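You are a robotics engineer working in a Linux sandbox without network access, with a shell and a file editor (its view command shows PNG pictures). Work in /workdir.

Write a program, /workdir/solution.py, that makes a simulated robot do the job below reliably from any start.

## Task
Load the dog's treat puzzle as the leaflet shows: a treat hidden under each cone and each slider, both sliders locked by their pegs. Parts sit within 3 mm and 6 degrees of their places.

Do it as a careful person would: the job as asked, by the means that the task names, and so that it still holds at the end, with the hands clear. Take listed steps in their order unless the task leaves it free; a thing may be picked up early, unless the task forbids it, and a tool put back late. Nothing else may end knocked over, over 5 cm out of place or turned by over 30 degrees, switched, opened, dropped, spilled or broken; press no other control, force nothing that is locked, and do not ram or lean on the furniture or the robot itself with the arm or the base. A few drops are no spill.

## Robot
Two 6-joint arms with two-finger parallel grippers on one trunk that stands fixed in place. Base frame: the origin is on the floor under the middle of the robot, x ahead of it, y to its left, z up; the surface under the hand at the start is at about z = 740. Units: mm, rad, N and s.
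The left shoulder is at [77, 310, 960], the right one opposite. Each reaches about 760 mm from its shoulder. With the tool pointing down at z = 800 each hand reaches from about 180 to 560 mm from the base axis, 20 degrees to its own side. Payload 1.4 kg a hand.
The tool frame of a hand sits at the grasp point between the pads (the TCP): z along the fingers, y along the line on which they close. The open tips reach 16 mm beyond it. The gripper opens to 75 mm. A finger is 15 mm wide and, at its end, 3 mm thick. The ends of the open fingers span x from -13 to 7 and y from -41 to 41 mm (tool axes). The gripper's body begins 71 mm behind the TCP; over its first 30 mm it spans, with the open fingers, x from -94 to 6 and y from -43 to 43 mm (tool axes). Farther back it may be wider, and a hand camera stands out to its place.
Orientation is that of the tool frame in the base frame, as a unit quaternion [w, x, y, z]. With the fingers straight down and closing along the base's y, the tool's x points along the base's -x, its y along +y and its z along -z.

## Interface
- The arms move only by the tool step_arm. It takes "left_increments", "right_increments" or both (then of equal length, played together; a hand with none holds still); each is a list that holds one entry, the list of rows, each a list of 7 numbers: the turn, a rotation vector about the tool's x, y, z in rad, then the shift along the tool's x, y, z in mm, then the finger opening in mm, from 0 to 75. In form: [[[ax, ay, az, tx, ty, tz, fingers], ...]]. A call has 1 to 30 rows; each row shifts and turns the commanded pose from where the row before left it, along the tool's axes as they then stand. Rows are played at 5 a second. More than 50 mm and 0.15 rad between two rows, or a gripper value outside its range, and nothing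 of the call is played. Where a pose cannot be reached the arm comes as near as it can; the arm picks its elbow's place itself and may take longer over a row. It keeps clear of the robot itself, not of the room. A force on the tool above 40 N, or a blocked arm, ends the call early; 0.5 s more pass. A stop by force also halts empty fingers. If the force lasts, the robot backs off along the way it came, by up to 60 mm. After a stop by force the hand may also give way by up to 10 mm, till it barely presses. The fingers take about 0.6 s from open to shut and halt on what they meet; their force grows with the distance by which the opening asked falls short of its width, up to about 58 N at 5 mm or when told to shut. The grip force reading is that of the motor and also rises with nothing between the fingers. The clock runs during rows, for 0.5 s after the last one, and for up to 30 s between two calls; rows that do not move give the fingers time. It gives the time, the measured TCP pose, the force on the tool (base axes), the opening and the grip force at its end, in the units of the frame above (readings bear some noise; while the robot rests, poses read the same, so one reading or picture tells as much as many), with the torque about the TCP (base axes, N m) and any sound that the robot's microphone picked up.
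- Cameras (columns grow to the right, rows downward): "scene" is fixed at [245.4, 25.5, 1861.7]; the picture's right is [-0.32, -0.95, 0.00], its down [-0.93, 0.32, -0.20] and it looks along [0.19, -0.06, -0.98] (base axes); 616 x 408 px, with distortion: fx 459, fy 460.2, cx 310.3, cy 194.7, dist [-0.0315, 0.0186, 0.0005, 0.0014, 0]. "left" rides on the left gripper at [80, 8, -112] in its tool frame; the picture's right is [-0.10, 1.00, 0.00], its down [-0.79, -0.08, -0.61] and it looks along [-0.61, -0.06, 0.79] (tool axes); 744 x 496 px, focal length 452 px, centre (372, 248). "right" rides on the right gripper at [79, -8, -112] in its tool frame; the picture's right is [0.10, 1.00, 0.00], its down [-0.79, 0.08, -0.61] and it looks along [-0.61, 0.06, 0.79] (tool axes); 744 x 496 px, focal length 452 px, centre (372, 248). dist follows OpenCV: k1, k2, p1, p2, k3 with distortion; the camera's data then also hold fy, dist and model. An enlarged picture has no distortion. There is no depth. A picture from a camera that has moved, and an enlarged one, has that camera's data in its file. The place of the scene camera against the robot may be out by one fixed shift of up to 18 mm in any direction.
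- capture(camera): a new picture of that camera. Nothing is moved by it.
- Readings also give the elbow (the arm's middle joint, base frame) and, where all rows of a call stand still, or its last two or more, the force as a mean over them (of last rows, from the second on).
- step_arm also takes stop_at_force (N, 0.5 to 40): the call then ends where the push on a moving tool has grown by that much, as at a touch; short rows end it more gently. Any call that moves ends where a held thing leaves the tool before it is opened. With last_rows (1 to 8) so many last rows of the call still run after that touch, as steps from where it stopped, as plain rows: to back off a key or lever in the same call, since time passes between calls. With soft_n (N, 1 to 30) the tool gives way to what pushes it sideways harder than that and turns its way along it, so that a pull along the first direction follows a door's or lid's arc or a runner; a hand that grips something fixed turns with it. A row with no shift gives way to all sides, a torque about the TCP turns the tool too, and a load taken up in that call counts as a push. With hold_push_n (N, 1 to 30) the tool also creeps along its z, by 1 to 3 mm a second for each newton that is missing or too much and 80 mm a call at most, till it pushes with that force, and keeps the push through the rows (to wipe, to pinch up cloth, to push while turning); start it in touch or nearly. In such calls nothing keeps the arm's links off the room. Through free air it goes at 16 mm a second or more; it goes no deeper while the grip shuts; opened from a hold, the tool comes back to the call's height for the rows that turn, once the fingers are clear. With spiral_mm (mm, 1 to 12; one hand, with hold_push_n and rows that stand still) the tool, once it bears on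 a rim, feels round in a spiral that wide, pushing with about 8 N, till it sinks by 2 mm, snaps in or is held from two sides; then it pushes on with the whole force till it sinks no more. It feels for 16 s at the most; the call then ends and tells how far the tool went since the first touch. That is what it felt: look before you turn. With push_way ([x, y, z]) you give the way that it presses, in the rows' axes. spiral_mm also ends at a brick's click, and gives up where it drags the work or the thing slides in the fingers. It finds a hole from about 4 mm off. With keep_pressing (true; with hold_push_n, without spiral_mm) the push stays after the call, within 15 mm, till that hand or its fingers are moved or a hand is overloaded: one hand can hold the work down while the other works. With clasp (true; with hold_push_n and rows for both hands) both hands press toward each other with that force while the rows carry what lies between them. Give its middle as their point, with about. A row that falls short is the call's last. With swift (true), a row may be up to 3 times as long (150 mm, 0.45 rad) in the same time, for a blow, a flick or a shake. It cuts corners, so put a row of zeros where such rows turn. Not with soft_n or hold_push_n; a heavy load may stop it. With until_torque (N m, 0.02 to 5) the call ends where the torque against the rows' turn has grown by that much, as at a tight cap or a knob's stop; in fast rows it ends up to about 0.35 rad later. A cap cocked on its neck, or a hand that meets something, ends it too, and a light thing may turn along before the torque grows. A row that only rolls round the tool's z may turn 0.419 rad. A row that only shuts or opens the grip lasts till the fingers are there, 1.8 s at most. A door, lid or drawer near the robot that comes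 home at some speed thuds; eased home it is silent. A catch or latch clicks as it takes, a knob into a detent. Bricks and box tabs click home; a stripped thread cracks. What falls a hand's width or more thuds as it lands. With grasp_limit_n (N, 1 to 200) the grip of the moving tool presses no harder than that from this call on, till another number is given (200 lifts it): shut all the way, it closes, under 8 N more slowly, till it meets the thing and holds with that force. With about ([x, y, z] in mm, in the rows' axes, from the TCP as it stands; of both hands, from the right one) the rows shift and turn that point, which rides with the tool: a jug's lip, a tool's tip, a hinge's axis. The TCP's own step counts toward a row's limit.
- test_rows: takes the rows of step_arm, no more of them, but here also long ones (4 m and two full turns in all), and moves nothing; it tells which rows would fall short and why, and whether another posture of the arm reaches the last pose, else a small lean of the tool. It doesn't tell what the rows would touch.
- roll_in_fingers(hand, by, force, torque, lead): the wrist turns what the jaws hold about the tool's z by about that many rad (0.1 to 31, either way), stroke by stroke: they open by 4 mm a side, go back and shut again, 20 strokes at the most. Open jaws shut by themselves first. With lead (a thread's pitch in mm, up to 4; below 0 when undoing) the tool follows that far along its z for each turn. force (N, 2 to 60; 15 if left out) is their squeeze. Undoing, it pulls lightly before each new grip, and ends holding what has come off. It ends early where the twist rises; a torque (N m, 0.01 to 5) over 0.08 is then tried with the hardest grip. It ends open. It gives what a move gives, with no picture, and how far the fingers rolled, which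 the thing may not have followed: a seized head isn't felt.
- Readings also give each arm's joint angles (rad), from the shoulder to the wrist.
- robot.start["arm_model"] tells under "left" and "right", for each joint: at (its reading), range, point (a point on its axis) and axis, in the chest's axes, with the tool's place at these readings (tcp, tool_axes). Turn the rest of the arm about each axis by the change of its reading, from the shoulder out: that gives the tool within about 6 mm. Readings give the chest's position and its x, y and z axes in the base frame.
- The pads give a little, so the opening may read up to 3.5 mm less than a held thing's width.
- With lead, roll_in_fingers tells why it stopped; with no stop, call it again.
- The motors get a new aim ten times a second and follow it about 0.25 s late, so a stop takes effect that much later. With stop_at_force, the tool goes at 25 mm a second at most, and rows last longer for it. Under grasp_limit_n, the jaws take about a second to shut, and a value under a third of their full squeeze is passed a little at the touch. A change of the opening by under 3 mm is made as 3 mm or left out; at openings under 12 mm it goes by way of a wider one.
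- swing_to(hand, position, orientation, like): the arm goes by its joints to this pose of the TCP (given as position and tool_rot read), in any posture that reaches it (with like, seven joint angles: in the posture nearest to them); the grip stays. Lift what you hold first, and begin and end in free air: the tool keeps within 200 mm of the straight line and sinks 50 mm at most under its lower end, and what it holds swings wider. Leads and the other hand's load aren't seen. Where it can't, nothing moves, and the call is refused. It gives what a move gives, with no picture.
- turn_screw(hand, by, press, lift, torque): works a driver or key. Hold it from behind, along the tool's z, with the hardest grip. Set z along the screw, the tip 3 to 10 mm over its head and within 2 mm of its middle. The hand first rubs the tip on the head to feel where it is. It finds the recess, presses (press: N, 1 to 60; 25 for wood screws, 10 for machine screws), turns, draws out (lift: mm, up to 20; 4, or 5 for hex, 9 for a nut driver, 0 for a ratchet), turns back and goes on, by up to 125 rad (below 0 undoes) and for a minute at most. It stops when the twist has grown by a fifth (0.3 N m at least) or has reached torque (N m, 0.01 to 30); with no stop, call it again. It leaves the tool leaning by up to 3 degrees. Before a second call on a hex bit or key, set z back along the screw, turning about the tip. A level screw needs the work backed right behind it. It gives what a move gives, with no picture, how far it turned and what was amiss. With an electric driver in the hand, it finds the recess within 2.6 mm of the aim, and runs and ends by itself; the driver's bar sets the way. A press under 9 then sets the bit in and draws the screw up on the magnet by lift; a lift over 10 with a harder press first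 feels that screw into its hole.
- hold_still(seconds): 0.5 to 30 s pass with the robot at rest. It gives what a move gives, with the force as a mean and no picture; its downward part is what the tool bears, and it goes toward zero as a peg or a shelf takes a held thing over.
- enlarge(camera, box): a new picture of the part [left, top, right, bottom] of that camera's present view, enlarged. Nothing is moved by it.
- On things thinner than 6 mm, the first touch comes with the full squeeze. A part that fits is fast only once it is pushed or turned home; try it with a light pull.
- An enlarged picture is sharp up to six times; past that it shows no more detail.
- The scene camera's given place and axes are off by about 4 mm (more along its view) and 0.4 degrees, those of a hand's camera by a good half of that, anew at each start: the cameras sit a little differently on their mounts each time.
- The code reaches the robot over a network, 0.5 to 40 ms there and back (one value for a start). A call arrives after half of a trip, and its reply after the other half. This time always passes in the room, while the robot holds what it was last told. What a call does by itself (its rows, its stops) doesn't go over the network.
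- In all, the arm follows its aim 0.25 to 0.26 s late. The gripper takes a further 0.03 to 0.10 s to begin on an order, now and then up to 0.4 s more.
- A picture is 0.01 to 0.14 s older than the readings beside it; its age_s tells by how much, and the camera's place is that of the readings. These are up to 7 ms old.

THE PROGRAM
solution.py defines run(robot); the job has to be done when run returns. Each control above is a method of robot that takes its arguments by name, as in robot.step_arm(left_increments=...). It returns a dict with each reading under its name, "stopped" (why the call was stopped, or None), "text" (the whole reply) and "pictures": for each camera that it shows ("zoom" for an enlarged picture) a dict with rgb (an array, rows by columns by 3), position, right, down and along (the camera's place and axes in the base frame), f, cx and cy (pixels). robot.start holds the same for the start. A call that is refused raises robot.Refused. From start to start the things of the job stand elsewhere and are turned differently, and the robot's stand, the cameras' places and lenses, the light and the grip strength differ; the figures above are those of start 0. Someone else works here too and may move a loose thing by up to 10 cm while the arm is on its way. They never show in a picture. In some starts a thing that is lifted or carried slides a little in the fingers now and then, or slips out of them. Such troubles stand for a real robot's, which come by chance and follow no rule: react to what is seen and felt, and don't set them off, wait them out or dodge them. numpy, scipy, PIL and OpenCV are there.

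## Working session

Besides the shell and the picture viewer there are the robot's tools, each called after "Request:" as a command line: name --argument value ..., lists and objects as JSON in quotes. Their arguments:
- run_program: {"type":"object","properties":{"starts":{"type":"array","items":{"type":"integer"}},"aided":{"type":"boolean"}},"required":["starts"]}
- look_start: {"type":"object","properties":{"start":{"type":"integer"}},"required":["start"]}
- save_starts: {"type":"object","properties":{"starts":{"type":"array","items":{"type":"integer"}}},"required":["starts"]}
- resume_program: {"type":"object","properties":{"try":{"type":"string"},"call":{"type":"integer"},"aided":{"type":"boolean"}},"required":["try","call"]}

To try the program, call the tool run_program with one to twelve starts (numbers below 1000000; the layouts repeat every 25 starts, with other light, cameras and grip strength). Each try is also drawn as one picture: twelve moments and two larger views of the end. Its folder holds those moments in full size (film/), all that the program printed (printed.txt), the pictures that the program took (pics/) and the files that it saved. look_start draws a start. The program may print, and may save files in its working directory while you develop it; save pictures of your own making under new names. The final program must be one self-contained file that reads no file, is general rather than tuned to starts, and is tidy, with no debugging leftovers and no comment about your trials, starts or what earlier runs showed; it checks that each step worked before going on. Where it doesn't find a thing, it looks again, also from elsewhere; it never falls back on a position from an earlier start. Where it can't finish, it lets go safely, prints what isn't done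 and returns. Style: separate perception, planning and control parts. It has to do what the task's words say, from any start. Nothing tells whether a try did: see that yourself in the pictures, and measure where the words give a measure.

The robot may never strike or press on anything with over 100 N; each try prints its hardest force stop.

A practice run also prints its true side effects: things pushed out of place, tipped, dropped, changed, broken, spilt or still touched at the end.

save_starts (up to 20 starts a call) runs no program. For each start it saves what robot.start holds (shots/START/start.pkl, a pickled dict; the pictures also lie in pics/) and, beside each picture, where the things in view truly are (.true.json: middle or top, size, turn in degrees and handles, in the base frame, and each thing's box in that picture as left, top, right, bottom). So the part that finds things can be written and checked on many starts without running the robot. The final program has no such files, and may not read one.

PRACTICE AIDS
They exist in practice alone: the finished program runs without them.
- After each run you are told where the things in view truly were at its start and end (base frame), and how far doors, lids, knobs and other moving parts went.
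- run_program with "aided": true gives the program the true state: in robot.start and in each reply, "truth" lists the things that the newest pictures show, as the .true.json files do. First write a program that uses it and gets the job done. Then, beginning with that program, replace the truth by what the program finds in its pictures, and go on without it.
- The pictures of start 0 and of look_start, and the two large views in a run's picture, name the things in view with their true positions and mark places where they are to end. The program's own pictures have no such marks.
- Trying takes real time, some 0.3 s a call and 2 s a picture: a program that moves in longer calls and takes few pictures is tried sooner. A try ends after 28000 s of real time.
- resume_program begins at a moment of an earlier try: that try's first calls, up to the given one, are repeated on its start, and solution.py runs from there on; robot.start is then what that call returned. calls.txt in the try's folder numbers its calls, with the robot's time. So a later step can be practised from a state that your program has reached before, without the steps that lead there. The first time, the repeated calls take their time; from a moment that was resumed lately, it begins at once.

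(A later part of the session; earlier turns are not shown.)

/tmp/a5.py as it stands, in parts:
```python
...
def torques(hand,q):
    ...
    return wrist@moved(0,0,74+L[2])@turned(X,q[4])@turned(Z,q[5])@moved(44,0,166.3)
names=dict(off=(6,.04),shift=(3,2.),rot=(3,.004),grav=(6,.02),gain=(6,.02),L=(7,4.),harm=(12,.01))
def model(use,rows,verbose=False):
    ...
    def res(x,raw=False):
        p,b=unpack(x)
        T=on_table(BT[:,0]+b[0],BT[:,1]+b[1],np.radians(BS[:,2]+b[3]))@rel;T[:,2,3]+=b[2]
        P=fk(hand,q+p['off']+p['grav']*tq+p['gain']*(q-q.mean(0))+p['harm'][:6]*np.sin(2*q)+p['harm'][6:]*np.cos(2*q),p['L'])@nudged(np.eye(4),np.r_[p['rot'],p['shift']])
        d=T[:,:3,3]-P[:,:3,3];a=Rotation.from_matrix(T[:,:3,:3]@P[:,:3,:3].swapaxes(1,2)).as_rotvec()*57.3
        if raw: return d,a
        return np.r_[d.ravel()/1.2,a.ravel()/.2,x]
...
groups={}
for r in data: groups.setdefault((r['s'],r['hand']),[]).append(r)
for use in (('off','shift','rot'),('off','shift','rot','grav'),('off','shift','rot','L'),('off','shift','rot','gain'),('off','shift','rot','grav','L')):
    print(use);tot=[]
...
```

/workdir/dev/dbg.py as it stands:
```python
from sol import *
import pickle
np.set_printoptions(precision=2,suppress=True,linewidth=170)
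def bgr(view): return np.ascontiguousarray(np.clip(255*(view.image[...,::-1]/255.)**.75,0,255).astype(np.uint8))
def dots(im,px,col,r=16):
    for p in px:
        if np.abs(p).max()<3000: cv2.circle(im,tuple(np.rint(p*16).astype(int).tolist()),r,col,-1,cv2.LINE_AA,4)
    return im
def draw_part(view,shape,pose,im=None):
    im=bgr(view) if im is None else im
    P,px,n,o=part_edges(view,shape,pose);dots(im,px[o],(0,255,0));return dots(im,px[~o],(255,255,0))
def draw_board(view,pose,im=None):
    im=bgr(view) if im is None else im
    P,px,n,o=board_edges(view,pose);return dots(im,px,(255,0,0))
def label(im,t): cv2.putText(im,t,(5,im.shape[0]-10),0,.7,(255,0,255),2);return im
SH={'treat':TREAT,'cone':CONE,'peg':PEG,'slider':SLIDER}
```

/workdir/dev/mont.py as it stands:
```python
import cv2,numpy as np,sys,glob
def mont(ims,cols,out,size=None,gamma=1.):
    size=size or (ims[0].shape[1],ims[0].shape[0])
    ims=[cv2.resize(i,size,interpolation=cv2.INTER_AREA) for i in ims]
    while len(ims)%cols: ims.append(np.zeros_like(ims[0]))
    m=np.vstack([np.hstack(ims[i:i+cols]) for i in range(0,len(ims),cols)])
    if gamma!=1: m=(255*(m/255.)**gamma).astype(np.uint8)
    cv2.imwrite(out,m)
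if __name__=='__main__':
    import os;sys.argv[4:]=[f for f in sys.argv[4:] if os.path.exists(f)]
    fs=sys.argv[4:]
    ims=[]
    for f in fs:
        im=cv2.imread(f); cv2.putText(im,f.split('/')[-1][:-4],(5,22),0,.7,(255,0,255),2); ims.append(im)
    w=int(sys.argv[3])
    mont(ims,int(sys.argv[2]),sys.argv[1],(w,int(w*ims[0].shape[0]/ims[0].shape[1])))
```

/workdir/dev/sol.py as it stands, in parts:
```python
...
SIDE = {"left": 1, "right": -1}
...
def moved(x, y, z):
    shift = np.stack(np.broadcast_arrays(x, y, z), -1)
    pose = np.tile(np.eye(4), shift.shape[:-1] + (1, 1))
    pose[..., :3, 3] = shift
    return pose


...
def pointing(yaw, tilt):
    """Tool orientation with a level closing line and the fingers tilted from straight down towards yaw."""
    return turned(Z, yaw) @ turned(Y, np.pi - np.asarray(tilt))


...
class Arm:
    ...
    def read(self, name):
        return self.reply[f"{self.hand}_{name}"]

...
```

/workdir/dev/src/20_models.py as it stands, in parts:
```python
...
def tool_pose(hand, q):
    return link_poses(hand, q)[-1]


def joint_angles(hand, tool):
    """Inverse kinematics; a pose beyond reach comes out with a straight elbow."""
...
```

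```bash
cd /workdir/dev; python3 - <<'EOF'
s=open('/tmp/a5.py').read()
s=s.replace("names=dict(off=(6,.04)","names=dict(base=(3,30.),off=(6,.04)").replace("p['L'])@nudged","p['L']+np.r_[0,0,0,0,p['base']])@nudged")
s=s[:s.index('for use in')]+'''
res={}
for use in (('base','off','shift','rot'),('base','off','shift','rot','grav')):
    print(use);tot=[]
    for k,rows in groups.items():
        if len(rows)<25: continue
        d,a,p=model(use,rows);tot.append((d,a));res[k]=p
        print('  ',k,len(rows),round(d,2),round(a,2),'off',np.degrees(p['off']).round(1),'sh',p['shift'].round(1),'base',p['base'].round(1),np.degrees(p['grav']).round(1))
    print(np.mean(tot,0))
    def f(x,raw=False):
        o=[]
        for (s,h),p in res.items():
            T=moved(x[0],x[1]*SIDE[h],x[2])@pointing(x[3]*SIDE[h],x[4]);q=joint_angles(h,T)
            tq=torques(h,q[None])[0]
            e=(tool_pose(h,q+p['off']+p['grav']*tq)@moved(*p['shift']))[:3,3]+p['base']-T[:3,3];o.append(e)
        return np.array(o) if raw else np.ravel(o)
    r=least_squares(f,[400,200,850,0,0],x_scale=[100,100,100,.3,.3]);print(r.x.round(2));print(f(r.x,True).round(1).T)
    for x in ([400,200,850,0,0],[400,300,850,0,0],[400,100,800,0,0],[300,300,950,0,0]): print(x,np.sqrt((f(x,True)**2).mean(0)).round(1))
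'''
open('/tmp/a7.py','w').write(s)
EOF
python3 /tmp/a7.py
```

```text
('base', 'off', 'shift', 'rot')
   (10, 'left') 30 0.9 0.11 off [-0.1  1.2 -0.9  3.9 -1.7 -4.1] sh [-0.3 -0.5 -2.6] base [ 8.8 -1.1  2.3] [0. 0. 0. 0. 0. 0.]
   (2, 'right') 52 0.47 0.12 off [ 0.7 -0.1  0.2  1.   2.8  1.4] sh [ 0.1  0.4 -5.3] base [ 4.3  1.7 -4.1] [0. 0. 0. 0. 0. 0.]
   (25, 'right') 34 0.55 0.1 off [ 0.4  0.1 -0.5 -0.   0.8  1. ] sh [ 0.7 -0.6 -2.6] base [-2.  -1.  -2.5] [0. 0. 0. 0. 0. 0.]
   (26, 'right') 71 0.51 0.11 off [-0.2 -0.3  1.1  0.7 -0.3 -1.8] sh [ 0.5  1.  -3.2] base [ 7.7  0.8 -0.2] [0. 0. 0. 0. 0. 0.]
   (26, 'left') 28 0.77 0.11 off [ 0.2  0.6 -0.   1.4 -1.  -0.5] sh [ 1.8  0.1 -2.1] base [ 4.1 -1.2  0.8] [0. 0. 0. 0. 0. 0.]
   (3, 'right') 56 0.75 0.1 off [-0.   0.7 -1.   5.  -0.7  0.2] sh [ 1.  -0.3 -1.7] base [17.1 -4.1 -3.5] [0. 0. 0. 0. 0. 0.]
   (30, 'right') 30 0.6 0.13 off [-0.4  0.3 -0.3  0.2  1.4 -0.2] sh [ 1.  -0.3 -0.8] base [-2.9  5.   1.1] [0. 0. 0. 0. 0. 0.]
   (4, 'right') 49 0.68 0.13 off [-0.2 -0.2  0.5 -0.3 -1.9  1.9] sh [ 0.7 -0.1 -3.3] base [ 1.5 -6.8 -1.8] [0. 0. 0. 0. 0. 0.]
   (6, 'right') 37 0.87 0.17 off [-0.5 -0.5  0.1  1.3 -1.4  2.5] sh [ 1.1 -0.5 -2.7] base [ 4.8 -3.8 -5. ] [0. 0. 0. 0. 0. 0.]
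   (7, 'right') 49 0.57 0.11 off [-0.1  0.1  0.4  0.8  0.1  2.2] sh [ 0.6  0.1 -3.1] base [ 6.  -0.8  0.1] [0. 0. 0. 0. 0. 0.]
   (8, 'left') 36 0.81 0.16 off [-0.6  0.4  0.5 -2.6 -0.7  1.2] sh [ 1.2 -0.2 -1.8] base [-4.8  3.4  4.8] [0. 0. 0. 0. 0. 0.]
   (8, 'right') 30 0.69 0.1 off [ 0.1  0.2 -0.7 -6.3  2.6  0.6] sh [-0.6  0.8 -3.5] base [-33.7   3.2   0.9] [0. 0. 0. 0. 0. 0.]
   (9, 'right') 63 0.62 0.11 off [ 0.1  0.7 -0.9  5.2  2.1 -3. ] sh [ 1.4  0.1 -1.9] base [16.2  3.5 -2.6] [0. 0. 0. 0. 0. 0.]
   (9, 'left') 31 0.66 0.15 off [ 0.3  0.4  0.5  2.2 -0.2 -2.4] sh [ 1.9  0.3 -2.9] base [12.5  2.1 -0.7] [0. 0. 0. 0. 0. 0.]
[0.68 0.12]
[410.25 248.64 866.52   0.98  -0.02]
[[-1.   0.2  0.4 -1.6 -2.9  0.  -3.1  1.1  0.7  1.5  0.7 -2.3 -3.9  0.2]
 [ 1.8 -1.4 -0.3  0.1  1.2 -1.8 -0.6 -1.4 -1.  -0.4  1.3 -2.2 -2.8  2.3]
 [ 2.1 -0.3  0.9  1.2 -0.3  1.7  0.5  2.5  2.   1.5  0.9  3.2  0.6 -1. ]]
[400, 200, 850, 0, 0] [1.6 4.  1.9]
[400, 300, 850, 0, 0] [2.4 2.  2.2]
[400, 100, 800, 0, 0] [1.5 6.5 1.6]
[300, 300, 950, 0, 0] [2.1 2.1 3. ]
('base', 'off', 'shift', 'rot', 'grav')
   (10, 'left') 30 0.89 0.09 off [-0.1  0.8 -1.   3.5 -1.7 -4.1] sh [-0.3 -0.7 -1.1] base [ 8.5 -0.6  1.6] [ 0.   0.1  0.4  0.8 -0.5 -0. ]
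   (2, 'right') 52 0.44 0.1 off [ 0.7 -0.7  0.2  1.1  2.8  1.4] sh [ 0.4  0.2 -2.5] base [ 5.4  2.  -2.7] [0.  0.3 0.3 0.8 1.4 0. ]
   (25, 'right') 34 0.52 0.1 off [ 0.3 -0.5 -0.6 -0.1  0.9  1. ] sh [ 0.7 -0.3 -1.6] base [-1.9 -0.9 -2.3] [ 0.   0.4  0.3  0.3  0.1 -0. ]
   (26, 'right') 71 0.45 0.09 off [-0.2 -0.8  1.2  0.7 -0.4 -1.8] sh [ 0.7  0.9 -2. ] base [ 8.8  0.3 -0.4] [0.  0.2 0.3 0.6 1.2 0. ]
   (26, 'left') 28 0.75 0.11 off [ 0.2 -0.2  0.2  1.6 -1.  -0.5] sh [ 1.7 -0.  -1.6] base [ 4.9 -1.8 -0.6] [0.  0.4 0.  0.2 0.7 0. ]
   (3, 'right') 56 0.67 0.08 off [-0.1 -0.1 -0.8  4.9 -0.7  0.1] sh [ 1.2 -0.1 -0.1] base [18.2 -2.5 -3.1] [-0.   0.3  0.6  0.7  0.7  0. ]
   (30, 'right') 30 0.54 0.1 off [-0.5 -0.7  0.1  0.2  1.3 -0.3] sh [ 1.1 -0.3 -0.5] base [-1.   6.5 -0.1] [ 0.   0.5  0.4  0.4 -0.   0. ]
   (4, 'right') 49 0.65 0.12 off [-0.4 -0.6  0.9 -0.7 -2.   1.7] sh [ 1.5 -0.2 -1.6] base [ 2.2 -5.   0.1] [-0.   0.1  0.2  0.5 -0.4 -0. ]
   (6, 'right') 37 0.86 0.16 off [-0.5 -1.1  0.1  1.2 -1.4  2.4] sh [ 1.1 -0.3 -3.4] base [ 5.4 -3.1 -6.2] [ 0.   0.4  0.4 -0.  -0.6 -0. ]
   (7, 'right') 49 0.52 0.1 off [-0.1 -0.5  0.5  0.9  0.1  2.1] sh [ 0.5  0.  -2. ] base [7.2 0.  0. ] [0.  0.2 0.5 0.2 1.  0. ]
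   (8, 'left') 36 0.75 0.15 off [-0.6 -1.4  0.6 -2.5 -0.9  1.2] sh [ 0.8 -0.4 -0.7] base [-3.7  2.6  2.4] [-0.   1.1  0.7  0.3  0.7 -0. ]
   (8, 'right') 30 0.68 0.09 off [ 0.2 -0.1 -0.9 -6.4  2.4  0.7] sh [-0.6  0.8 -2.1] base [-33.2   2.7   1.8] [-0.   0.1  0.7  0.4  1.1 -0. ]
   (9, 'right') 63 0.59 0.08 off [ 0.2 -0.2 -0.6  5.1  2.1 -3. ] sh [ 1.3 -0.  -0.3] base [18.3  3.8 -3. ] [-0.   0.3  0.6  0.7  0.9 -0. ]
   (9, 'left') 31 0.62 0.13 off [ 0.3  0.   0.3  2.1 -0.1 -2.4] sh [ 2.4  0.6 -0.8] base [12.7  1.9  0.1] [ 0.   0.1  0.7  0.6  0.2 -0. ]
[0.64 0.11]
[415.25 240.66 871.64   0.94  -0.06]
[[ 0.2 -0.1  0.7 -1.2 -3.2  0.  -3.6  0.6  0.8  1.1  0.4 -2.2 -3.8  0.2]
 [ 2.1 -0.7 -0.3  0.2  0.8 -1.   0.4 -0.  -1.  -0.2  1.2 -1.8 -2.7  1.7]
 [ 1.2 -0.2  1.2  1.5 -0.1  2.1  0.5  2.7  2.5  1.5  1.1  2.4  0.8 -0.6]]
[400, 200, 850, 0, 0] [1.6 3.9 1.9]
[400, 300, 850, 0, 0] [2.4 1.6 2.1]
[400, 100, 800, 0, 0] [1.4 6.4 1.7]
[300, 300, 950, 0, 0] [2.4 1.8 2.2]
```

```bash
cd /workdir/runs; awk -F'[][]' '$2>=715 && $2<=866' 030_start4/log.txt | grep -vE "seated scene|TRUTH|stops so far: [0-9]+, the hardest at [0-9]+ N$" | cut -c1-200 | grep -vE "fit board" | head -130
```

```text
[715]   step r n=8 t=911  F=[-1.9  0.1 -0.9] w=24.7 g=16.5 lag [ 0.8 -0.1  0.2] q [18. 57. 49. 46.  5.  1.]
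[716]   step r n=23 t=916  F=[-0.6  0.2  0. ] w=24.7 g=17.2 lag [-0.74  0.44  1.43] q [ -0.  14. 119.  30.   2.  -3.]
[724] SURVEY board [ 496.63 -171.48] 175.3 [('c', 612, 181)] placed t[-0.4  0.7] t[ 1.1 -1.2] t[1.1 1.8] t[-0.7 -0.4] t[-0.4 -0.5] s[-1.8 -0.5] s[-0.6 -0.4] p[-0.5  0.1] p[ 0.4 -0.3] c[0.8 0.4]
[724]   TILTED [('cone', [387.0, -309.0, 829.0], 14)]
[724] PLACE
[725]   step r n=21 t=925  F=[-1.1 -1.   0.2] w=24.7 g=16.2 lag [ 1.52  1.25 -0.2 ] q [34. 27. 97. 49. 32. 75.]
[727]  fit cone 160/176 [ 0.22  0.22  0.   -0.37  0.35  0.11] at [ 407.22 -111.98  824.93]
[727]   held [23.58 -0.01 41.88] ax [-0.52  0.   -0.85] on board [ 93.42 -50.83  83.22] axis [-0.48  0.05] yaw 160.4
[727] ALIGN
[728]   step r n=12 t=928  F=[ 0.8 -0.5  0.2] w=24.7 g=16.6 lag [-0.23 -0.75  0.23] q [ 35.  30. 103.  40.  32.  75.]
[730]  fit cone 170/176 [-0.18 -0.17 -0.01  0.35 -0.35 -0.16] at [ 405.86 -113.32  781.81]
[730]   held [23.24 -0.01 42.27] ax [-0.52  0.   -0.86] on board [ 94.73 -48.77  39.97] axis [0.21 0.07] yaw 160.0
[730] INSERT
[730] ALIGN
[731]   step r n=4 t=930  F=[ 0.   0.8 -0.9] w=24.7 g=16.8 lag [ 0.36 -0.81 -1.45] q [ 35.  31. 103.  40.  32.  75.]
[733]  fit cone 168/176 [ 0.08  0.01 -0.   -0.03  0.07  0.02] at [ 405.94 -112.97  776.39]
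[733]   held [23.29  0.02 42.22] ax [-0.52  0.   -0.86] on board [ 94.35 -49.19  34.89] axis [-0.09 -0.14] yaw 160.0
[734]   step r n=4 t=932  F=[ 0.1  0.3 -0.1] w=24.7 g=17.0 lag [ 0.26 -0.74 -0.8 ] q [ 35.  31. 103.  40.  32.  75.]
[736]  fit cone 168/176 [ 0.03 -0.02 -0.    0.04 -0.   -0.01] at [ 405.51 -113.05  776.66]
[736]   held [23.27  0.05 42.24] ax [-0.52  0.   -0.85] on board [ 94.84 -48.83  34.92] axis [-0.18 -0.18] yaw 160.0
[737]   step r n=4 t=933  F=[-0.8 -0.8 -0.4] w=24.7 g=16.1 lag [0.62 0.27 0.13] q [ 35.  31. 103.  40.  32.  75.]
[739]  fit cone 168/176 [ 0.    0.02  0.   -0.03  0.02  0.01] at [ 405.9  -111.64  777.88]
[739]   held [23.3   0.04 42.22] ax [-0.52  0.   -0.85] on board [ 94.29 -50.03  36.11] axis [-0.15 -0.13] yaw 160.0
[740]   step r n=8 t=936  F=[0.4 0.9 0.9] w=24.7 g=16.7 lag [ 0.02 -0.57  1.33] q [ 35.  31. 104.  38.  32.  75.]
[741]   step r n=8 t=938  F=[ 0.1 -0.7  0.3] w=24.7 g=16.8 lag [-0.3   0.08  0.63] q [ 35.  32. 104.  37.  33.  76.]
[743]  fit cone 133/141 [ 0.01  0.1   0.   -0.23  0.14  0.08] at [ 404.91 -111.33  763.48]
[743]   held [23.49 -0.02 42.01] ax [-0.52  0.   -0.85] on board [ 95.39 -50.1   21.79] axis [0.17 0.04] yaw 160.1
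[743] RELEASE
[744]   step r n=3 t=939  F=[ 0.9 -1.2  0.5] w=35.8 g=0.1 lag [-0.2  -0.12  0.83] q [ 35.  32. 104.  37.  33.  75.]
[745]   step r n=8 t=941  F=[-0.2  0.3  0.1] w=35.8 g=0.2 lag [ 0.4  -0.8  -0.21] q [ 35.  29. 102.  42.  33.  75.]
[746]   step r n=8 t=943  F=[ 1.3 -0.2 -1.1] w=35.8 g=0.1 lag [ 0.2   0.3  -0.11] q [35. 26. 98. 49. 33. 75.]
[747]   step r n=30 t=950  F=[ 0.1 -0.6  0.2] w=35.8 g=0.0 lag [-2.93 -0.   -0.18] q [-89.   6.  94.  80.   2.  -1.]
[755] SURVEY board [ 496.62 -171.46] 175.2 [('c', 612, 181)] placed t[-0.4  0.7] t[ 1.1 -1.2] t[1.1 1.8] t[-0.7 -0.4] t[-0.4 -0.5] s[-1.8 -0.5] s[-0.5 -0.4] p[-0.5  0.1] p[ 0.4 -0.3] c[0.7 0.4] c[ 0.7
[755] TRANSFER ('left', 'cone', array([612.46, 181.13, 740.  ]), 'tilt', 60, 'cone 1', np.float64(1.25))
[755] PICK
[756]   step l n=28 t=960  F=[-2.  -0.1 -0.4] w=46.0 g=0.0 lag [1.43 0.55 1.82] q [ -1.  45.  97. -10.  43.  30.]
[757]  slide [-0.34 -1.17 -5.43] 0.97
[758]  fit cone 153/172 [ 0.44 -0.51  0.   -2.3   3.43  0.42] at [609.82 183.4  734.99]
[759]   step l n=9 t=962  F=[-1.4  0.1  0.4] w=46.0 g=0.1 lag [-0.72 -1.49  0.77] q [ -2.  50.  96. -14.  41.  29.]
[760]  fit cone 153/190 [-0.11 -0.11 -0.05 -0.13  0.08 -0.24] at [609.69 183.48 734.75]
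[761]   step l n=7 t=964  F=[-1.7 -1.1  0.7] w=46.0 g=0.0 lag [-1.02 -1.45 -0.42] q [ -4.  53.  93. -16.  40.  27.]
[762]  fit cone 164/184 [ 0.02 -0.09 -0.01 -0.   -0.52 -0.04] at [609.69 182.95 734.71]
[763]   step l n=3 t=967 {'grasp_limit_n': 20} F=[-1.2  0.6  0. ] w=25.0 g=19.6 lag [-0.72 -1.65  0.08] q [ -4.  53.  93. -17.  40.  27.]
[764]   TEXT stopped in row 7 (left hand): the held thing left the tool; the commanded pose is now the measured one
[764] SETBACK the left arm's move ended early (stopped in row 7 (left hand): the held thing left the tool; the commanded pose is now the measured one)
[765]   step l n=8 t=970  F=[ 0.2  0.6 -1.1] w=0.0 g=38.6 lag [-0.5   0.88 -1.07] q [-4. 45. 92. -8. 40. 27.]
[766]   step l n=15 t=974  F=[ 1.9 -1.  -0.4] w=0.0 g=38.4 lag [-0.28 -0.63 -0.43] q [ -1.  15. 118.  29.   1.  -1.]
[766] SETBACK the cone is not in the fingers
[767]   step l n=12 t=977  F=[-0.6 -0.2 -0.9] w=0.0 g=38.5 lag [-1.33 -2.65  0.37] q [28.  5. 95. 79.  1. -3.]
[775] SURVEY board [ 496.65 -171.44] 175.3 [('c', 608, 178)] placed t[-0.4  0.7] t[ 1.1 -1.2] t[1.1 1.8] t[-0.7 -0.4] t[-0.4 -0.5] s[-1.8 -0.5] s[-0.6 -0.4] p[-0.5  0.1] p[ 0.4 -0.3] c[0.7 0.4] c[ 0.7
[775] TRANSFER ('left', 'cone', array([608.45, 178.36, 740.  ]), 'tilt', 60, 'cone 1', np.float64(1.35))
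[775] PICK
[776]   step l n=27 t=986  F=[-0.1 -1.1  0. ] w=46.6 g=0.0 lag [-1.11 -0.38 -0.51] q [-27.  46.  95.  -5. -45. -38.]
[777]  slide [-0.65  3.08 -5.89] 0.96
[778]  fit cone 149/177 [ 0.5   0.32  0.   -2.02 -1.01  0.1 ] at [605.78 180.43 734.21]
[779]   step l n=9 t=989  F=[-0.8  1.   0.7] w=46.6 g=0.0 lag [0.91 1.68 1.16] q [-25.  51.  92.  -8. -44. -36.]
[780]  fit cone 152/188 [-0.16  0.17  0.06 -0.01  1.33 -0.34] at [605.77 181.76 733.86]
[781]   step l n=8 t=991  F=[-1.6  0.8 -0.5] w=46.6 g=0.1 lag [ 0.21  1.27 -0.53] q [-23.  54.  89.  -9. -43. -34.]
[782]  fit cone 161/186 [ 0.21  0.18 -0.01 -0.09  0.13 -0.16] at [605.68 181.89 733.7 ]
[783]   step l n=3 t=994 {'grasp_limit_n': 20} F=[-0.1  0.1  0.2] w=25.0 g=19.2 lag [ 0.21  0.77 -1.73] q [-23.  54.  89.  -9. -43. -34.]
[784]   TEXT stopped in row 7 (left hand): the held thing left the tool; the commanded pose is now the measured one
[784] SETBACK the left arm's move ended early (stopped in row 7 (left hand): the held thing left the tool; the commanded pose is now the measured one)
[785]   step l n=8 t=998  F=[ 2.1 -1.  -0.3] w=0.0 g=27.5 lag [-0.83 -0.92 -0.99] q [-23.  47.  88.  -0. -43. -34.]
[786]   step l n=12 t=1001  F=[ 1.4 -1.2  0. ] w=0.0 g=28.2 lag [-0.58  0.37  0.07] q [ -1.  15. 118.  30.   0.  -2.]
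[786] SETBACK the cone is not in the fingers
[787]   step l n=11 t=1004  F=[-0.8 -0.7 -0.5] w=0.0 g=27.8 lag [-1.73  1.05  0.27] q [28.  6. 95. 79.  1. -2.]
[795] SURVEY board [ 496.63 -171.45] 175.2 [('c', 600, 185)] placed t[-0.4  0.7] t[ 1.1 -1.2] t[1.1 1.8] t[-0.7 -0.4] t[-0.4 -0.5] s[-1.8 -0.5] s[-0.6 -0.4] p[-0.5  0.1] p[ 0.4 -0.3] c[0.7 0.4] c[ 0.7
[795] TRANSFER ('left', 'cone', array([599.89, 185.25, 740.  ]), 'tilt', 60, 'cone 1', np.float64(1.7))
[795] PICK
[796]   step l n=28 t=1014  F=[-0.4  1.4  0.5] w=45.7 g=0.1 lag [ 1.78 -1.16 -0.96] q [-14.  37. 118. -34.  -2.  -3.]
[797]  slide [ 0.97  0.35 -6.71] 0.97
[798]  fit cone 156/175 [ 0.77 -0.15  0.   -2.3   0.63  0.49] at [598.56 186.22 733.78]
[799]   step l n=9 t=1016  F=[-1.6 -0.1  0.6] w=45.7 g=0.1 lag [-1.33 -0.38 -0.76] q [-14.  43. 114. -37.  -2.  -2.]
[800]  fit cone 159/188 [ 0.   -0.15 -0.05 -0.35 -0.22 -0.36] at [598.21 186.01 733.42]
[801]   step l n=8 t=1018  F=[0.1 1.3 0. ] w=45.7 g=0.0 lag [-0.32 -0.37  0.87] q [-14.  47. 109. -36.  -2.  -2.]
[802]  fit cone 160/187 [-0.12 -0.11 -0.05 -0.12  0.19 -0.22] at [598.09 186.2  733.2 ]
[803]   step l n=3 t=1021 {'grasp_limit_n': 20} F=[ 0.2  0.  -0.3] w=24.8 g=18.9 lag [0.48 0.13 0.47] q [-14.  47. 109. -36.  -2.  -2.]
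[804]   step l n=7 t=1023  F=[ 0.3 -0.9 -0.6] w=24.8 g=19.4 lag [-0.15  0.44 -2.48] q [-14.  44. 109. -33.  -2.  -2.]
[805]  fit cone 125/155 [ 0.34  0.59  0.02 -0.35  0.07  0.31] at [597.72 186.88 756.01]
[805]   held [34.06  0.01 26.3 ] ax [-0.87  0.   -0.49] 
[805] PLACE
[806]   step l n=26 t=1029  F=[-2.2  2.6 -0.5] w=24.8 g=19.1 lag [-0.62  0.09 -1.19] q [-40.  64.  51.   4.  -4.  -3.]
[807] SETBACK the board is not where it should be
[808]   step l n=26 t=1034  F=[ 1.4  0.6 -1. ] w=24.7 g=18.4 lag [ 0.62  1.27 -0.93] q [ -1.  16. 117.  30.   1.  -1.]
[816] SURVEY board [ 496.63 -171.45] 175.2 [] placed t[-0.4  0.7] t[ 1.1 -1.2] t[1.1 1.8] t[-0.7 -0.4] t[-0.4 -0.5] s[-1.8 -0.5] s[-0.6 -0.4] p[-0.5  0.1] p[ 0.4 -0.3] c[0.7 0.4] c[ 0.7 -0.2]
[816]   TILTED [('cone', [390.0, 290.0, 830.0], 40)]
[816] PLACE
[818]   step l n=2 t=1045  F=[-2.5  1.5 -1. ] w=24.7 g=18.5 lag [-0.57  0.68  1.75] q [-38.  64.  49.   6.   7.   2.]
[819] SETBACK the board is not where it should be
[820]   step l n=27 t=1051  F=[ 1.3 -0.1  0.1] w=24.6 g=17.9 lag [ 1.02 -0.03 -1.63] q [ -1.  16. 118.  29.   1.  -2.]
[828] SURVEY board [ 496.63 -171.45] 175.3 [] placed t[-0.4  0.7] t[ 1.1 -1.2] t[1.1 1.8] t[-0.7 -0.4] t[-0.4 -0.5] s[-1.8 -0.5] s[-0.6 -0.4] p[-0.5  0.1] p[ 0.5 -0.3] c[0.7 0.4] c[ 0.7 -0.2]
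[828]   TILTED [('cone', [391.0, 288.0, 828.0], 36)]
[828] PLACE
[830]   step l n=2 t=1062  F=[-2.5  1.4 -0.4] w=24.6 g=18.1 lag [-1.52 -0.72  0.51] q [-40.  64.  50.   6.  -3.  -4.]
[831] SETBACK the board is not where it should be
[832]   step l n=27 t=1068  F=[1.  0.1 0.8] w=24.6 g=17.6 lag [-0.68 -1.33 -1.83] q [ -2.  15. 118.  29.   1.  -2.]
[840] SURVEY board [ 496.62 -171.45] 175.3 [] placed t[-0.4  0.7] t[ 1.1 -1.2] t[1.1 1.8] t[-0.7 -0.4] t[-0.4 -0.5] s[-1.8 -0.5] s[-0.6 -0.4] p[-0.5  0.1] p[ 0.4 -0.3] c[0.8 0.4] c[ 0.7 -0.2]
[840]   TILTED [('cone', [387.0, 288.0, 824.0], 35)]
[840] PLACE
[842]   step l n=5 t=1079  F=[-1.9  2.1  0.3] w=24.6 g=17.5 lag [0.27 2.22 0.35] q [-36.  67.  44.  10.  18.   9.]
[843] SETBACK the board is not where it should be
[844]   step l n=30 t=1086  F=[ 0.6 -0.7 -0.4] w=24.6 g=18.2 lag [-0.68 -2.83 -1.43] q [ -2.  15. 118.  29.   1.  -2.]
[852] SURVEY board [ 496.64 -171.45] 175.3 [] placed t[-0.4  0.7] t[ 1.1 -1.2] t[1.1 1.8] t[-0.7 -0.4] t[-0.4 -0.5] s[-1.8 -0.5] s[-0.5 -0.4] p[-0.5  0.1] p[ 0.4 -0.3] c[0.7 0.4] c[ 0.7 -0.2]
[852]   TILTED [('cone', [387.0, 285.0, 825.0], 35)]
[852] SET_DOWN
[853]   step l n=21 t=1094  F=[-2.   1.2 -0.4] w=24.6 g=18.0 lag [-0.59  0.62 -0.6 ] q [-25.  35. 120. -26.  39.  26.]
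[854]  fit cone 28/157 [ 0.01  0.04  0.    0.33 -0.69 -0.49] at [449.82  30.06 763.89]
[854] SETBACK the cone is not where it should be
[855]   step l n=8 t=1096  F=[ 0.4 -0.2 -1.6] w=24.6 g=18.0 lag [ 0.46  0.68 -1.13] q [-24.  30. 119. -20.  40.  26.]
[856]   TEXT stopped in row 17 (left hand): the held thing left the tool; the commanded pose is now the measured one
[856] SETBACK the left arm's move ended early (stopped in row 17 (left hand): the held thing left the tool; the commanded pose is now the measured one)
[857]   step l n=13 t=1103  F=[0.3 0.3 1. ] w=0.0 g=3.3 lag [-1.26 -0.24 -0.2 ] q [-29.   7. 136.  26.  -5. -29.]
[858]   step l n=11 t=1106  F=[0.2 0.8 0.8] w=0.0 g=2.5 lag [0.41 0.25 0.35] q [-29.  12. 139.  19.  -5. -29.]
[858] RELEASE
[859]   step l n=3 t=1107  F=[ 0.1 -0.2  0.4] w=36.0 g=0.1 lag [ 0.71  0.45 -0.05] q [-29.  12. 139.  19.  -5. -29.]
[860]   step l n=8 t=1109  F=[-0.8 -0.2 -0.7] w=36.0 g=0.1 lag [-0.01  0.55 -0.63] q [-29.   7. 136.  26.  -5. -28.]
[861]   step l n=8 t=1111  F=[0.5 0.2 0.2] w=36.0 g=0.1 lag [-0.73  0.46 -0.32] q [-29.   2. 132.  35.  -5. -28.]
[862]   step l n=15 t=1115  F=[-0.1 -0.1  0.8] w=36.0 g=0.0 lag [-0.53  0.95 -2.33] q [28.  6. 95. 79.  0. -3.]
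```

```bash
cd /workdir/runs; for d in 030_start*; do echo "$d $(grep ' tips' $d/log.txt | head -8 | tr '\n' ' ')"; done; rm -f /tmp/m.png; python3 ../dev/mont.py /tmp/m.png 4 480 030_start4/d/0{757_look,758_cone,760_cone,762_cone,782_cone,802_cone,805_cone,854_cone}.jpg $(ls 030_start4/d/*tips.jpg | head -4)
```

```text
030_start10 [9]  tips [-1.51 -0.73  1.55] [27]  tips [ 0.25 -0.56  1.54] 
030_start11 [9]  tips None [12]  tips None [15]  tips None [18]  tips None [38]  tips None [41]  tips None [44]  tips None [47]  tips None 
030_start2 [9]  tips [-3.05 -2.74  5.19] [28]  tips [-1.05  3.3  -1.03] 
030_start25 [9]  tips [-1.66 -1.74  2.93] [28]  tips [-1.32  2.97  3.68] 
030_start26 [9]  tips [-1.17 -0.83  4.19] [27]  tips [-0.66  1.51 -1.35] 
030_start3 [9]  tips [-2.59  2.3   1.62] [27]  tips [-2.46 -0.5   3.39] 
030_start30 [9]  tips [-2.55  2.16  1.77] [27]  tips [-2.36  0.    5.69] 
030_start4 [9]  tips [-3.73 -1.15  4.5 ] [29]  tips [-0.19  2.43 -0.73] 
030_start6 [9]  tips [ 2.59 -2.44  0.99] [28]  tips [ 0.28  1.28 -2.44] 
030_start7 [9]  tips [ 0.83 -1.1   0.49] [27]  tips [-2.89  1.06  8.13] 
030_start8 [9]  tips [-1.78 -2.34  1.56] [27]  tips [ 2.92  1.92 -0.4 ] 
030_start9 [9]  tips [-1.13  0.16  2.12] [27]  tips [-0.03  0.72  1.22] 
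```

View /tmp/m.png

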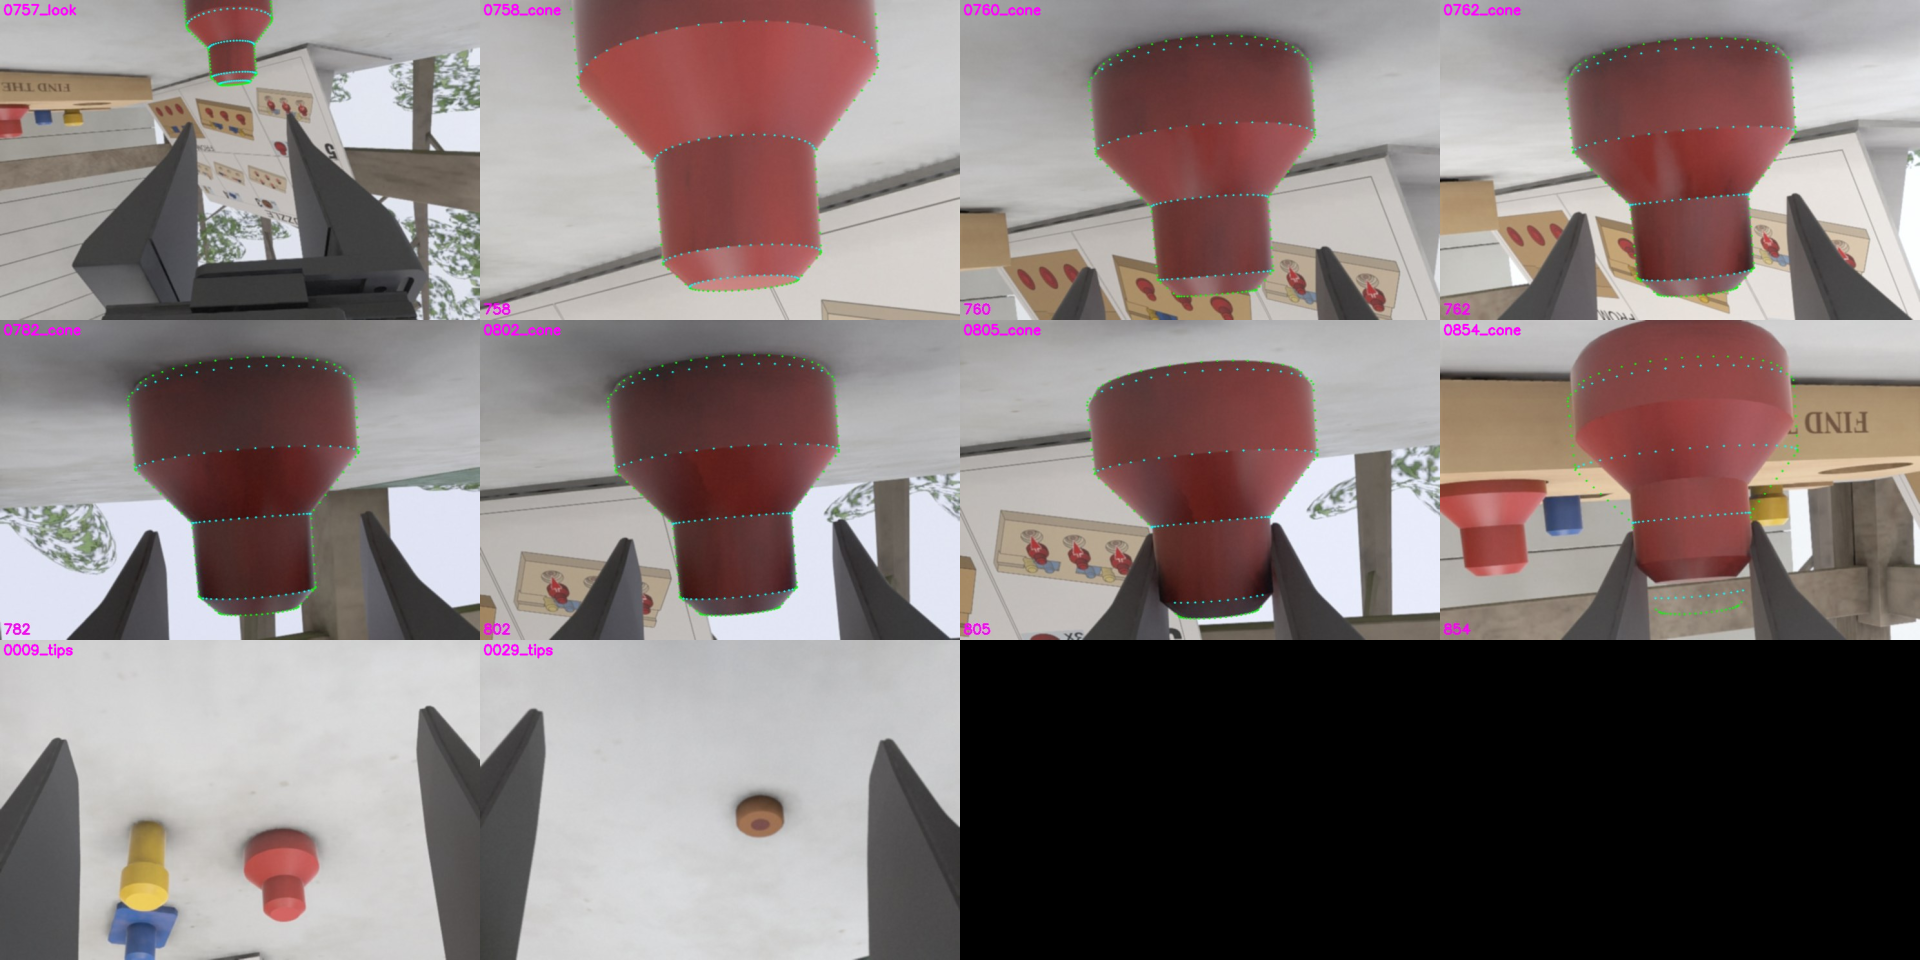

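```bash
cd /workdir/dev; cat slips.py; for d in ../runs/029_start* ../runs/030_start*; do echo "== $d $(grep -c 'held thing left' $d/log.txt)"; grep TILTED $d/log.txt | head -3; done 2>&1 | cut -c1-200; cd ../runs; awk -F'[][]' '$2>=520 && $2<=570' 030_start26/log.txt | grep -vE "seated scene|stops so far: [0-9]+, the hardest at [0-9]+ N$" | cut -c1-200 | grep -vE "fit board" | head -70
```

```text
import re,sys,glob,numpy as np
np.set_printoptions(precision=1,suppress=True)
for d in sorted(glob.glob(f'/workdir/runs/{sys.argv[1]}_*')):
    last=None;o=[];what=''
    for l in open(d+'/log.txt'):
        if l.rstrip().endswith('PICK'): last=None
        m=re.search(r"TRANSFER \('\w+', '(\w+)",l)
        if m: what=m[1]
        m=re.match(r'\[(\d+)\]   held \[(.*?)\] ax \[(.*?)\]',l)
        if m:
            v=np.array((m[2]+' '+m[3]).split(),float)
            if last is not None and (np.abs(v-last)[:3].max()>1.5 or np.abs(v-last)[3:].max()>.04): o.append(f'{m[1]} {what} {(v-last)[:3]} {(v-last)[3:]*57}')
            last=v
    print(d.split('/')[-1],o)
== ../runs/029_start1 0
== ../runs/029_start2 0
== ../runs/029_start3 0
[765]   TILTED [('slider', [398.0, 308.0, 843.0], 22)]
[781]   TILTED [('slider', [398.0, 308.0, 842.0], 22)]
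[797]   TILTED [('slider', [400.0, 308.0, 842.0], 22)]
== ../runs/029_start4 0
== ../runs/029_start5 0
== ../runs/029_start6 0
== ../runs/030_start10 0
[298]   TILTED [('treat', [394.0, -310.0, 841.0], 56)]
[310]   TILTED [('treat', [391.0, -310.0, 842.0], 56)]
[322]   TILTED [('treat', [393.0, -310.0, 842.0], 57)]
== ../runs/030_start11 0
== ../runs/030_start2 0
[654]   TILTED [('cone', [385.0, 288.0, 824.0], 23)]
== ../runs/030_start25 0
== ../runs/030_start26 0
[561]   TILTED [('peg', [390.0, -306.0, 830.0], 22)]
[673]   TILTED [('peg', [387.0, -305.0, 833.0], 42)]
[689]   TILTED [('peg', [386.0, -305.0, 833.0], 42)]
== ../runs/030_start3 0
[400]   TILTED [('slider', [400.0, -296.0, 834.0], 23)]
[415]   TILTED [('slider', [401.0, -296.0, 835.0], 23)]
[582]   TILTED [('peg', [394.0, -293.0, 830.0], 33)]
== ../runs/030_start30 0
== ../runs/030_start4 6
[625]   TILTED [('peg', [391.0, 289.0, 833.0], 37)]
[724]   TILTED [('cone', [387.0, -309.0, 829.0], 14)]
[816]   TILTED [('cone', [390.0, 290.0, 830.0], 40)]
== ../runs/030_start6 0
== ../runs/030_start7 0
== ../runs/030_start8 0
== ../runs/030_start9 0
[521]  fit peg 134/140 [ 0.01 -0.02 -0.   -0.05  0.    0.05] at [375.51 -30.39 780.44]
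[521]   held [13.76  0.24 45.57] ax [-0.35 -0.01 -0.94] on board [-90.4   50.75  40.72] axis [0.05 0.05] yaw 9.8
[521] INSERT
[521] ALIGN
[522]   step l n=7 t=716  F=[-0.9  0.9  0.5] w=26.8 g=16.8 lag [ 0.06 -0.1  -1.43] q [-49.  42.  85.  36. -12. -40.]
[524]  fit peg 135/140 [-0.01  0.    0.   -0.   -0.    0.  ] at [375.56 -31.21 763.28]
[524]   held [13.76  0.24 45.57] ax [-0.35 -0.   -0.94] on board [-89.84  50.57  23.76] axis [ 0.19 -0.02] yaw 9.8
[525]   step l n=7 t=719  F=[ 0.2 -0.3  0.1] w=26.8 g=16.7 lag [-0.04  0.06 -0.07] q [-49.  43.  85.  35. -12. -40.]
[526]   step l n=9 t=721  F=[ 0.7 -0.5  0.8] w=26.8 g=16.5 lag [-0.07  0.27  0.79] q [-49.  44.  86.  33. -12. -40.]
[528]  fit peg 100/106 [-0.01  0.02  0.   -0.14  0.01  0.1 ] at [374.86 -31.33 747.73]
[528]   held [13.85  0.23 45.42] ax [-0.35 -0.   -0.94] on board [-90.28  50.39   8.19] axis [0.24 0.02] yaw 9.9
[528] RELEASE
[529]   step l n=3 t=722  F=[-0.2 -1.3  0. ] w=37.9 g=0.0 lag [-0.07  0.27  0.59] q [-49.  44.  86.  33. -12. -40.]
[530]   step l n=8 t=724  F=[ 0.8 -0.7 -0.1] w=37.9 g=0.1 lag [-0.29  0.27 -2.19] q [-49.  41.  84.  37. -12. -40.]
[531]   step l n=8 t=727  F=[ 0.2 -0.2 -0.8] w=37.9 g=0.0 lag [ 0.32 -0.64 -1.09] q [-49.  39.  80.  44. -12. -40.]
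[532]   step l n=22 t=732  F=[-1.8 -0.7 -0.9] w=37.9 g=0.0 lag [ 1.28  0.08 -0.51] q [28.  3. 97. 77.  1. -2.]
[540] SURVEY board [ 447.   -106.38] -16.6 [('p', 668, -261), ('c', 591, -453), ('c', 503, 97), ('c', 495, 313)] placed t[-0.5  0.4] t[-1.5  1.1] t[-0.7 -0.6] t[ 1.6 -0.3] t[0.6 2.1] s[0.7 0.5] s[-0.5
[540]   TRUTH board [450.0, -116.0, 756.0] -17.0 treat [-93.9 -48.6  14. ] t0; treat [47.7 49.1 14. ] t0; treat [-46.5  49.6  14. ] t0; treat [ -0.6 -49.3  14. ] t0; treat [ 95.6 -49.2  14. ] t0; slid
[540] TRANSFER ('right', 'peg', array([ 668.47, -260.72,  740.  ]), 'tilt', 40, 'peg behind slider 2', np.float64(0.37))
[540] PICK
[542]   step r n=11 t=745  F=[-1.2 -1.2  0.6] w=48.4 g=0.1 lag [-0.2   0.41 -0.06] q [ 4. 50. 74. 15.  3.  5.]
[543]  slide [ 1.13 -5.56  3.62] 0.89
[544]  fit peg 175/198 [-0.23 -0.17  0.   -1.29  0.13  0.15] at [ 668.3  -266.15  743.76]
[545]   step r n=8 t=748  F=[-1.8  1.1  0.6] w=48.4 g=0.0 lag [ 1.23 -0.32  1.52] q [ 3. 55. 71. 13.  2.  4.]
[546]  fit peg 178/199 [ 0.08 -0.02  0.01 -0.23  0.    0.47] at [ 668.07 -266.15  744.23]
[547]   step r n=7 t=750  F=[0.  0.3 0.5] w=48.4 g=0.0 lag [ 0.47 -0.14  0.84] q [ 3. 59. 66. 13.  2.  4.]
[548]  fit peg 181/204 [ 0.02 -0.13  0.01 -0.1   0.59  0.03] at [ 667.97 -265.56  744.26]
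[549]   step r n=3 t=753 {'grasp_limit_n': 20} F=[-1.4  0.   0.1] w=27.0 g=16.7 lag [ 0.67  0.26 -0.26] q [ 3. 60. 66. 13.  3.  4.]
[550]   step r n=7 t=754  F=[ 2.7 -0.3 -1.6] w=27.0 g=15.9 lag [-0.23  0.7  -1.48] q [ 3. 58. 64. 17.  3.  4.]
[551]  fit peg 62/171 [ 0.44  0.28 -0.01 -0.43  0.64 -1.92] at [ 667.11 -264.6   765.85]
[551] SETBACK the peg is not where it should be
[552]   step r n=8 t=757  F=[-0.7 -0.2 -0.6] w=27.0 g=16.1 lag [ 0.2  0.8 -1.1] q [ 3. 55. 61. 23.  2.  4.]
[553]   step r n=15 t=760  F=[ 0.5 -0.3 -0.8] w=27.0 g=16.7 lag [-1.98  0.33  0.85] q [ -1.  13. 120.  29.   0.   1.]
[561] SURVEY board [ 447.   -106.38] -16.6 [('c', 591, -453), ('c', 503, 97), ('c', 495, 313)] placed t[-0.5  0.4] t[-1.5  1.1] t[-0.7 -0.6] t[ 1.6 -0.3] t[0.6 2.1] s[0.7 0.5] s[-0.5  0.1] p[0.4 0.5]
[561]   TRUTH board [450.0, -116.0, 756.0] -17.0 treat [-93.9 -48.6  14. ] t0; treat [47.7 49.1 14. ] t0; treat [-46.5  49.6  14. ] t0; treat [ -0.6 -49.3  14. ] t0; treat [ 95.6 -49.2  14. ] t0; slid
[561]   TILTED [('peg', [390.0, -306.0, 830.0], 22)]
[561] PLACE
[562]   step r n=18 t=769  F=[-1.6 -1.3 -0.7] w=27.0 g=15.8 lag [ 0.4   0.45 -0.45] q [29. 41. 78. 29. 28. 40.]
[564]  fit peg 70/167 [-0.19  0.37  0.02  0.72 -0.21 -0.67] at [548.6  -83.79 823.86]
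[564]   held [26.74  0.   40.46] ax [-0.65  0.   -0.76] on board [89.06 53.41 79.86] axis [0.44 0.59] yaw 0.6
[564] ALIGN
[565]   step r n=12 t=773  F=[-1.7 -0.6  0. ] w=27.0 g=16.5 lag [ 0.27  0.08 -0.68] q [29. 44. 84. 20. 28. 40.]
[567]  fit peg 67/166 [ 0.31  0.19  0.01  0.8  -0.05 -0.19] at [549.89 -87.03 783.13]
[567]   held [26.27  0.19 41.12] ax [-0.65 -0.   -0.76] on board [90.76 50.96 39.27] axis [ 0.18 -0.39] yaw 0.2
[567] INSERT
[567] ALIGN
[568]   step r n=6 t=775  F=[-0.3 -1.6  0.5] w=27.0 g=16.1 lag [-0.61 -0.36  1.09] q [29. 45. 85. 18. 28. 40.]
[570]  fit peg 86/169 [-0.08  0.26  0.01  1.45 -0.57 -1.66] at [549.47 -88.61 768.24]
[570]   held [26.16  0.07 43.39] ax [-0.65  0.   -0.76] on board [91.75 48.52 24.37] axis [0.57 0.2 ] yaw -0.2
```

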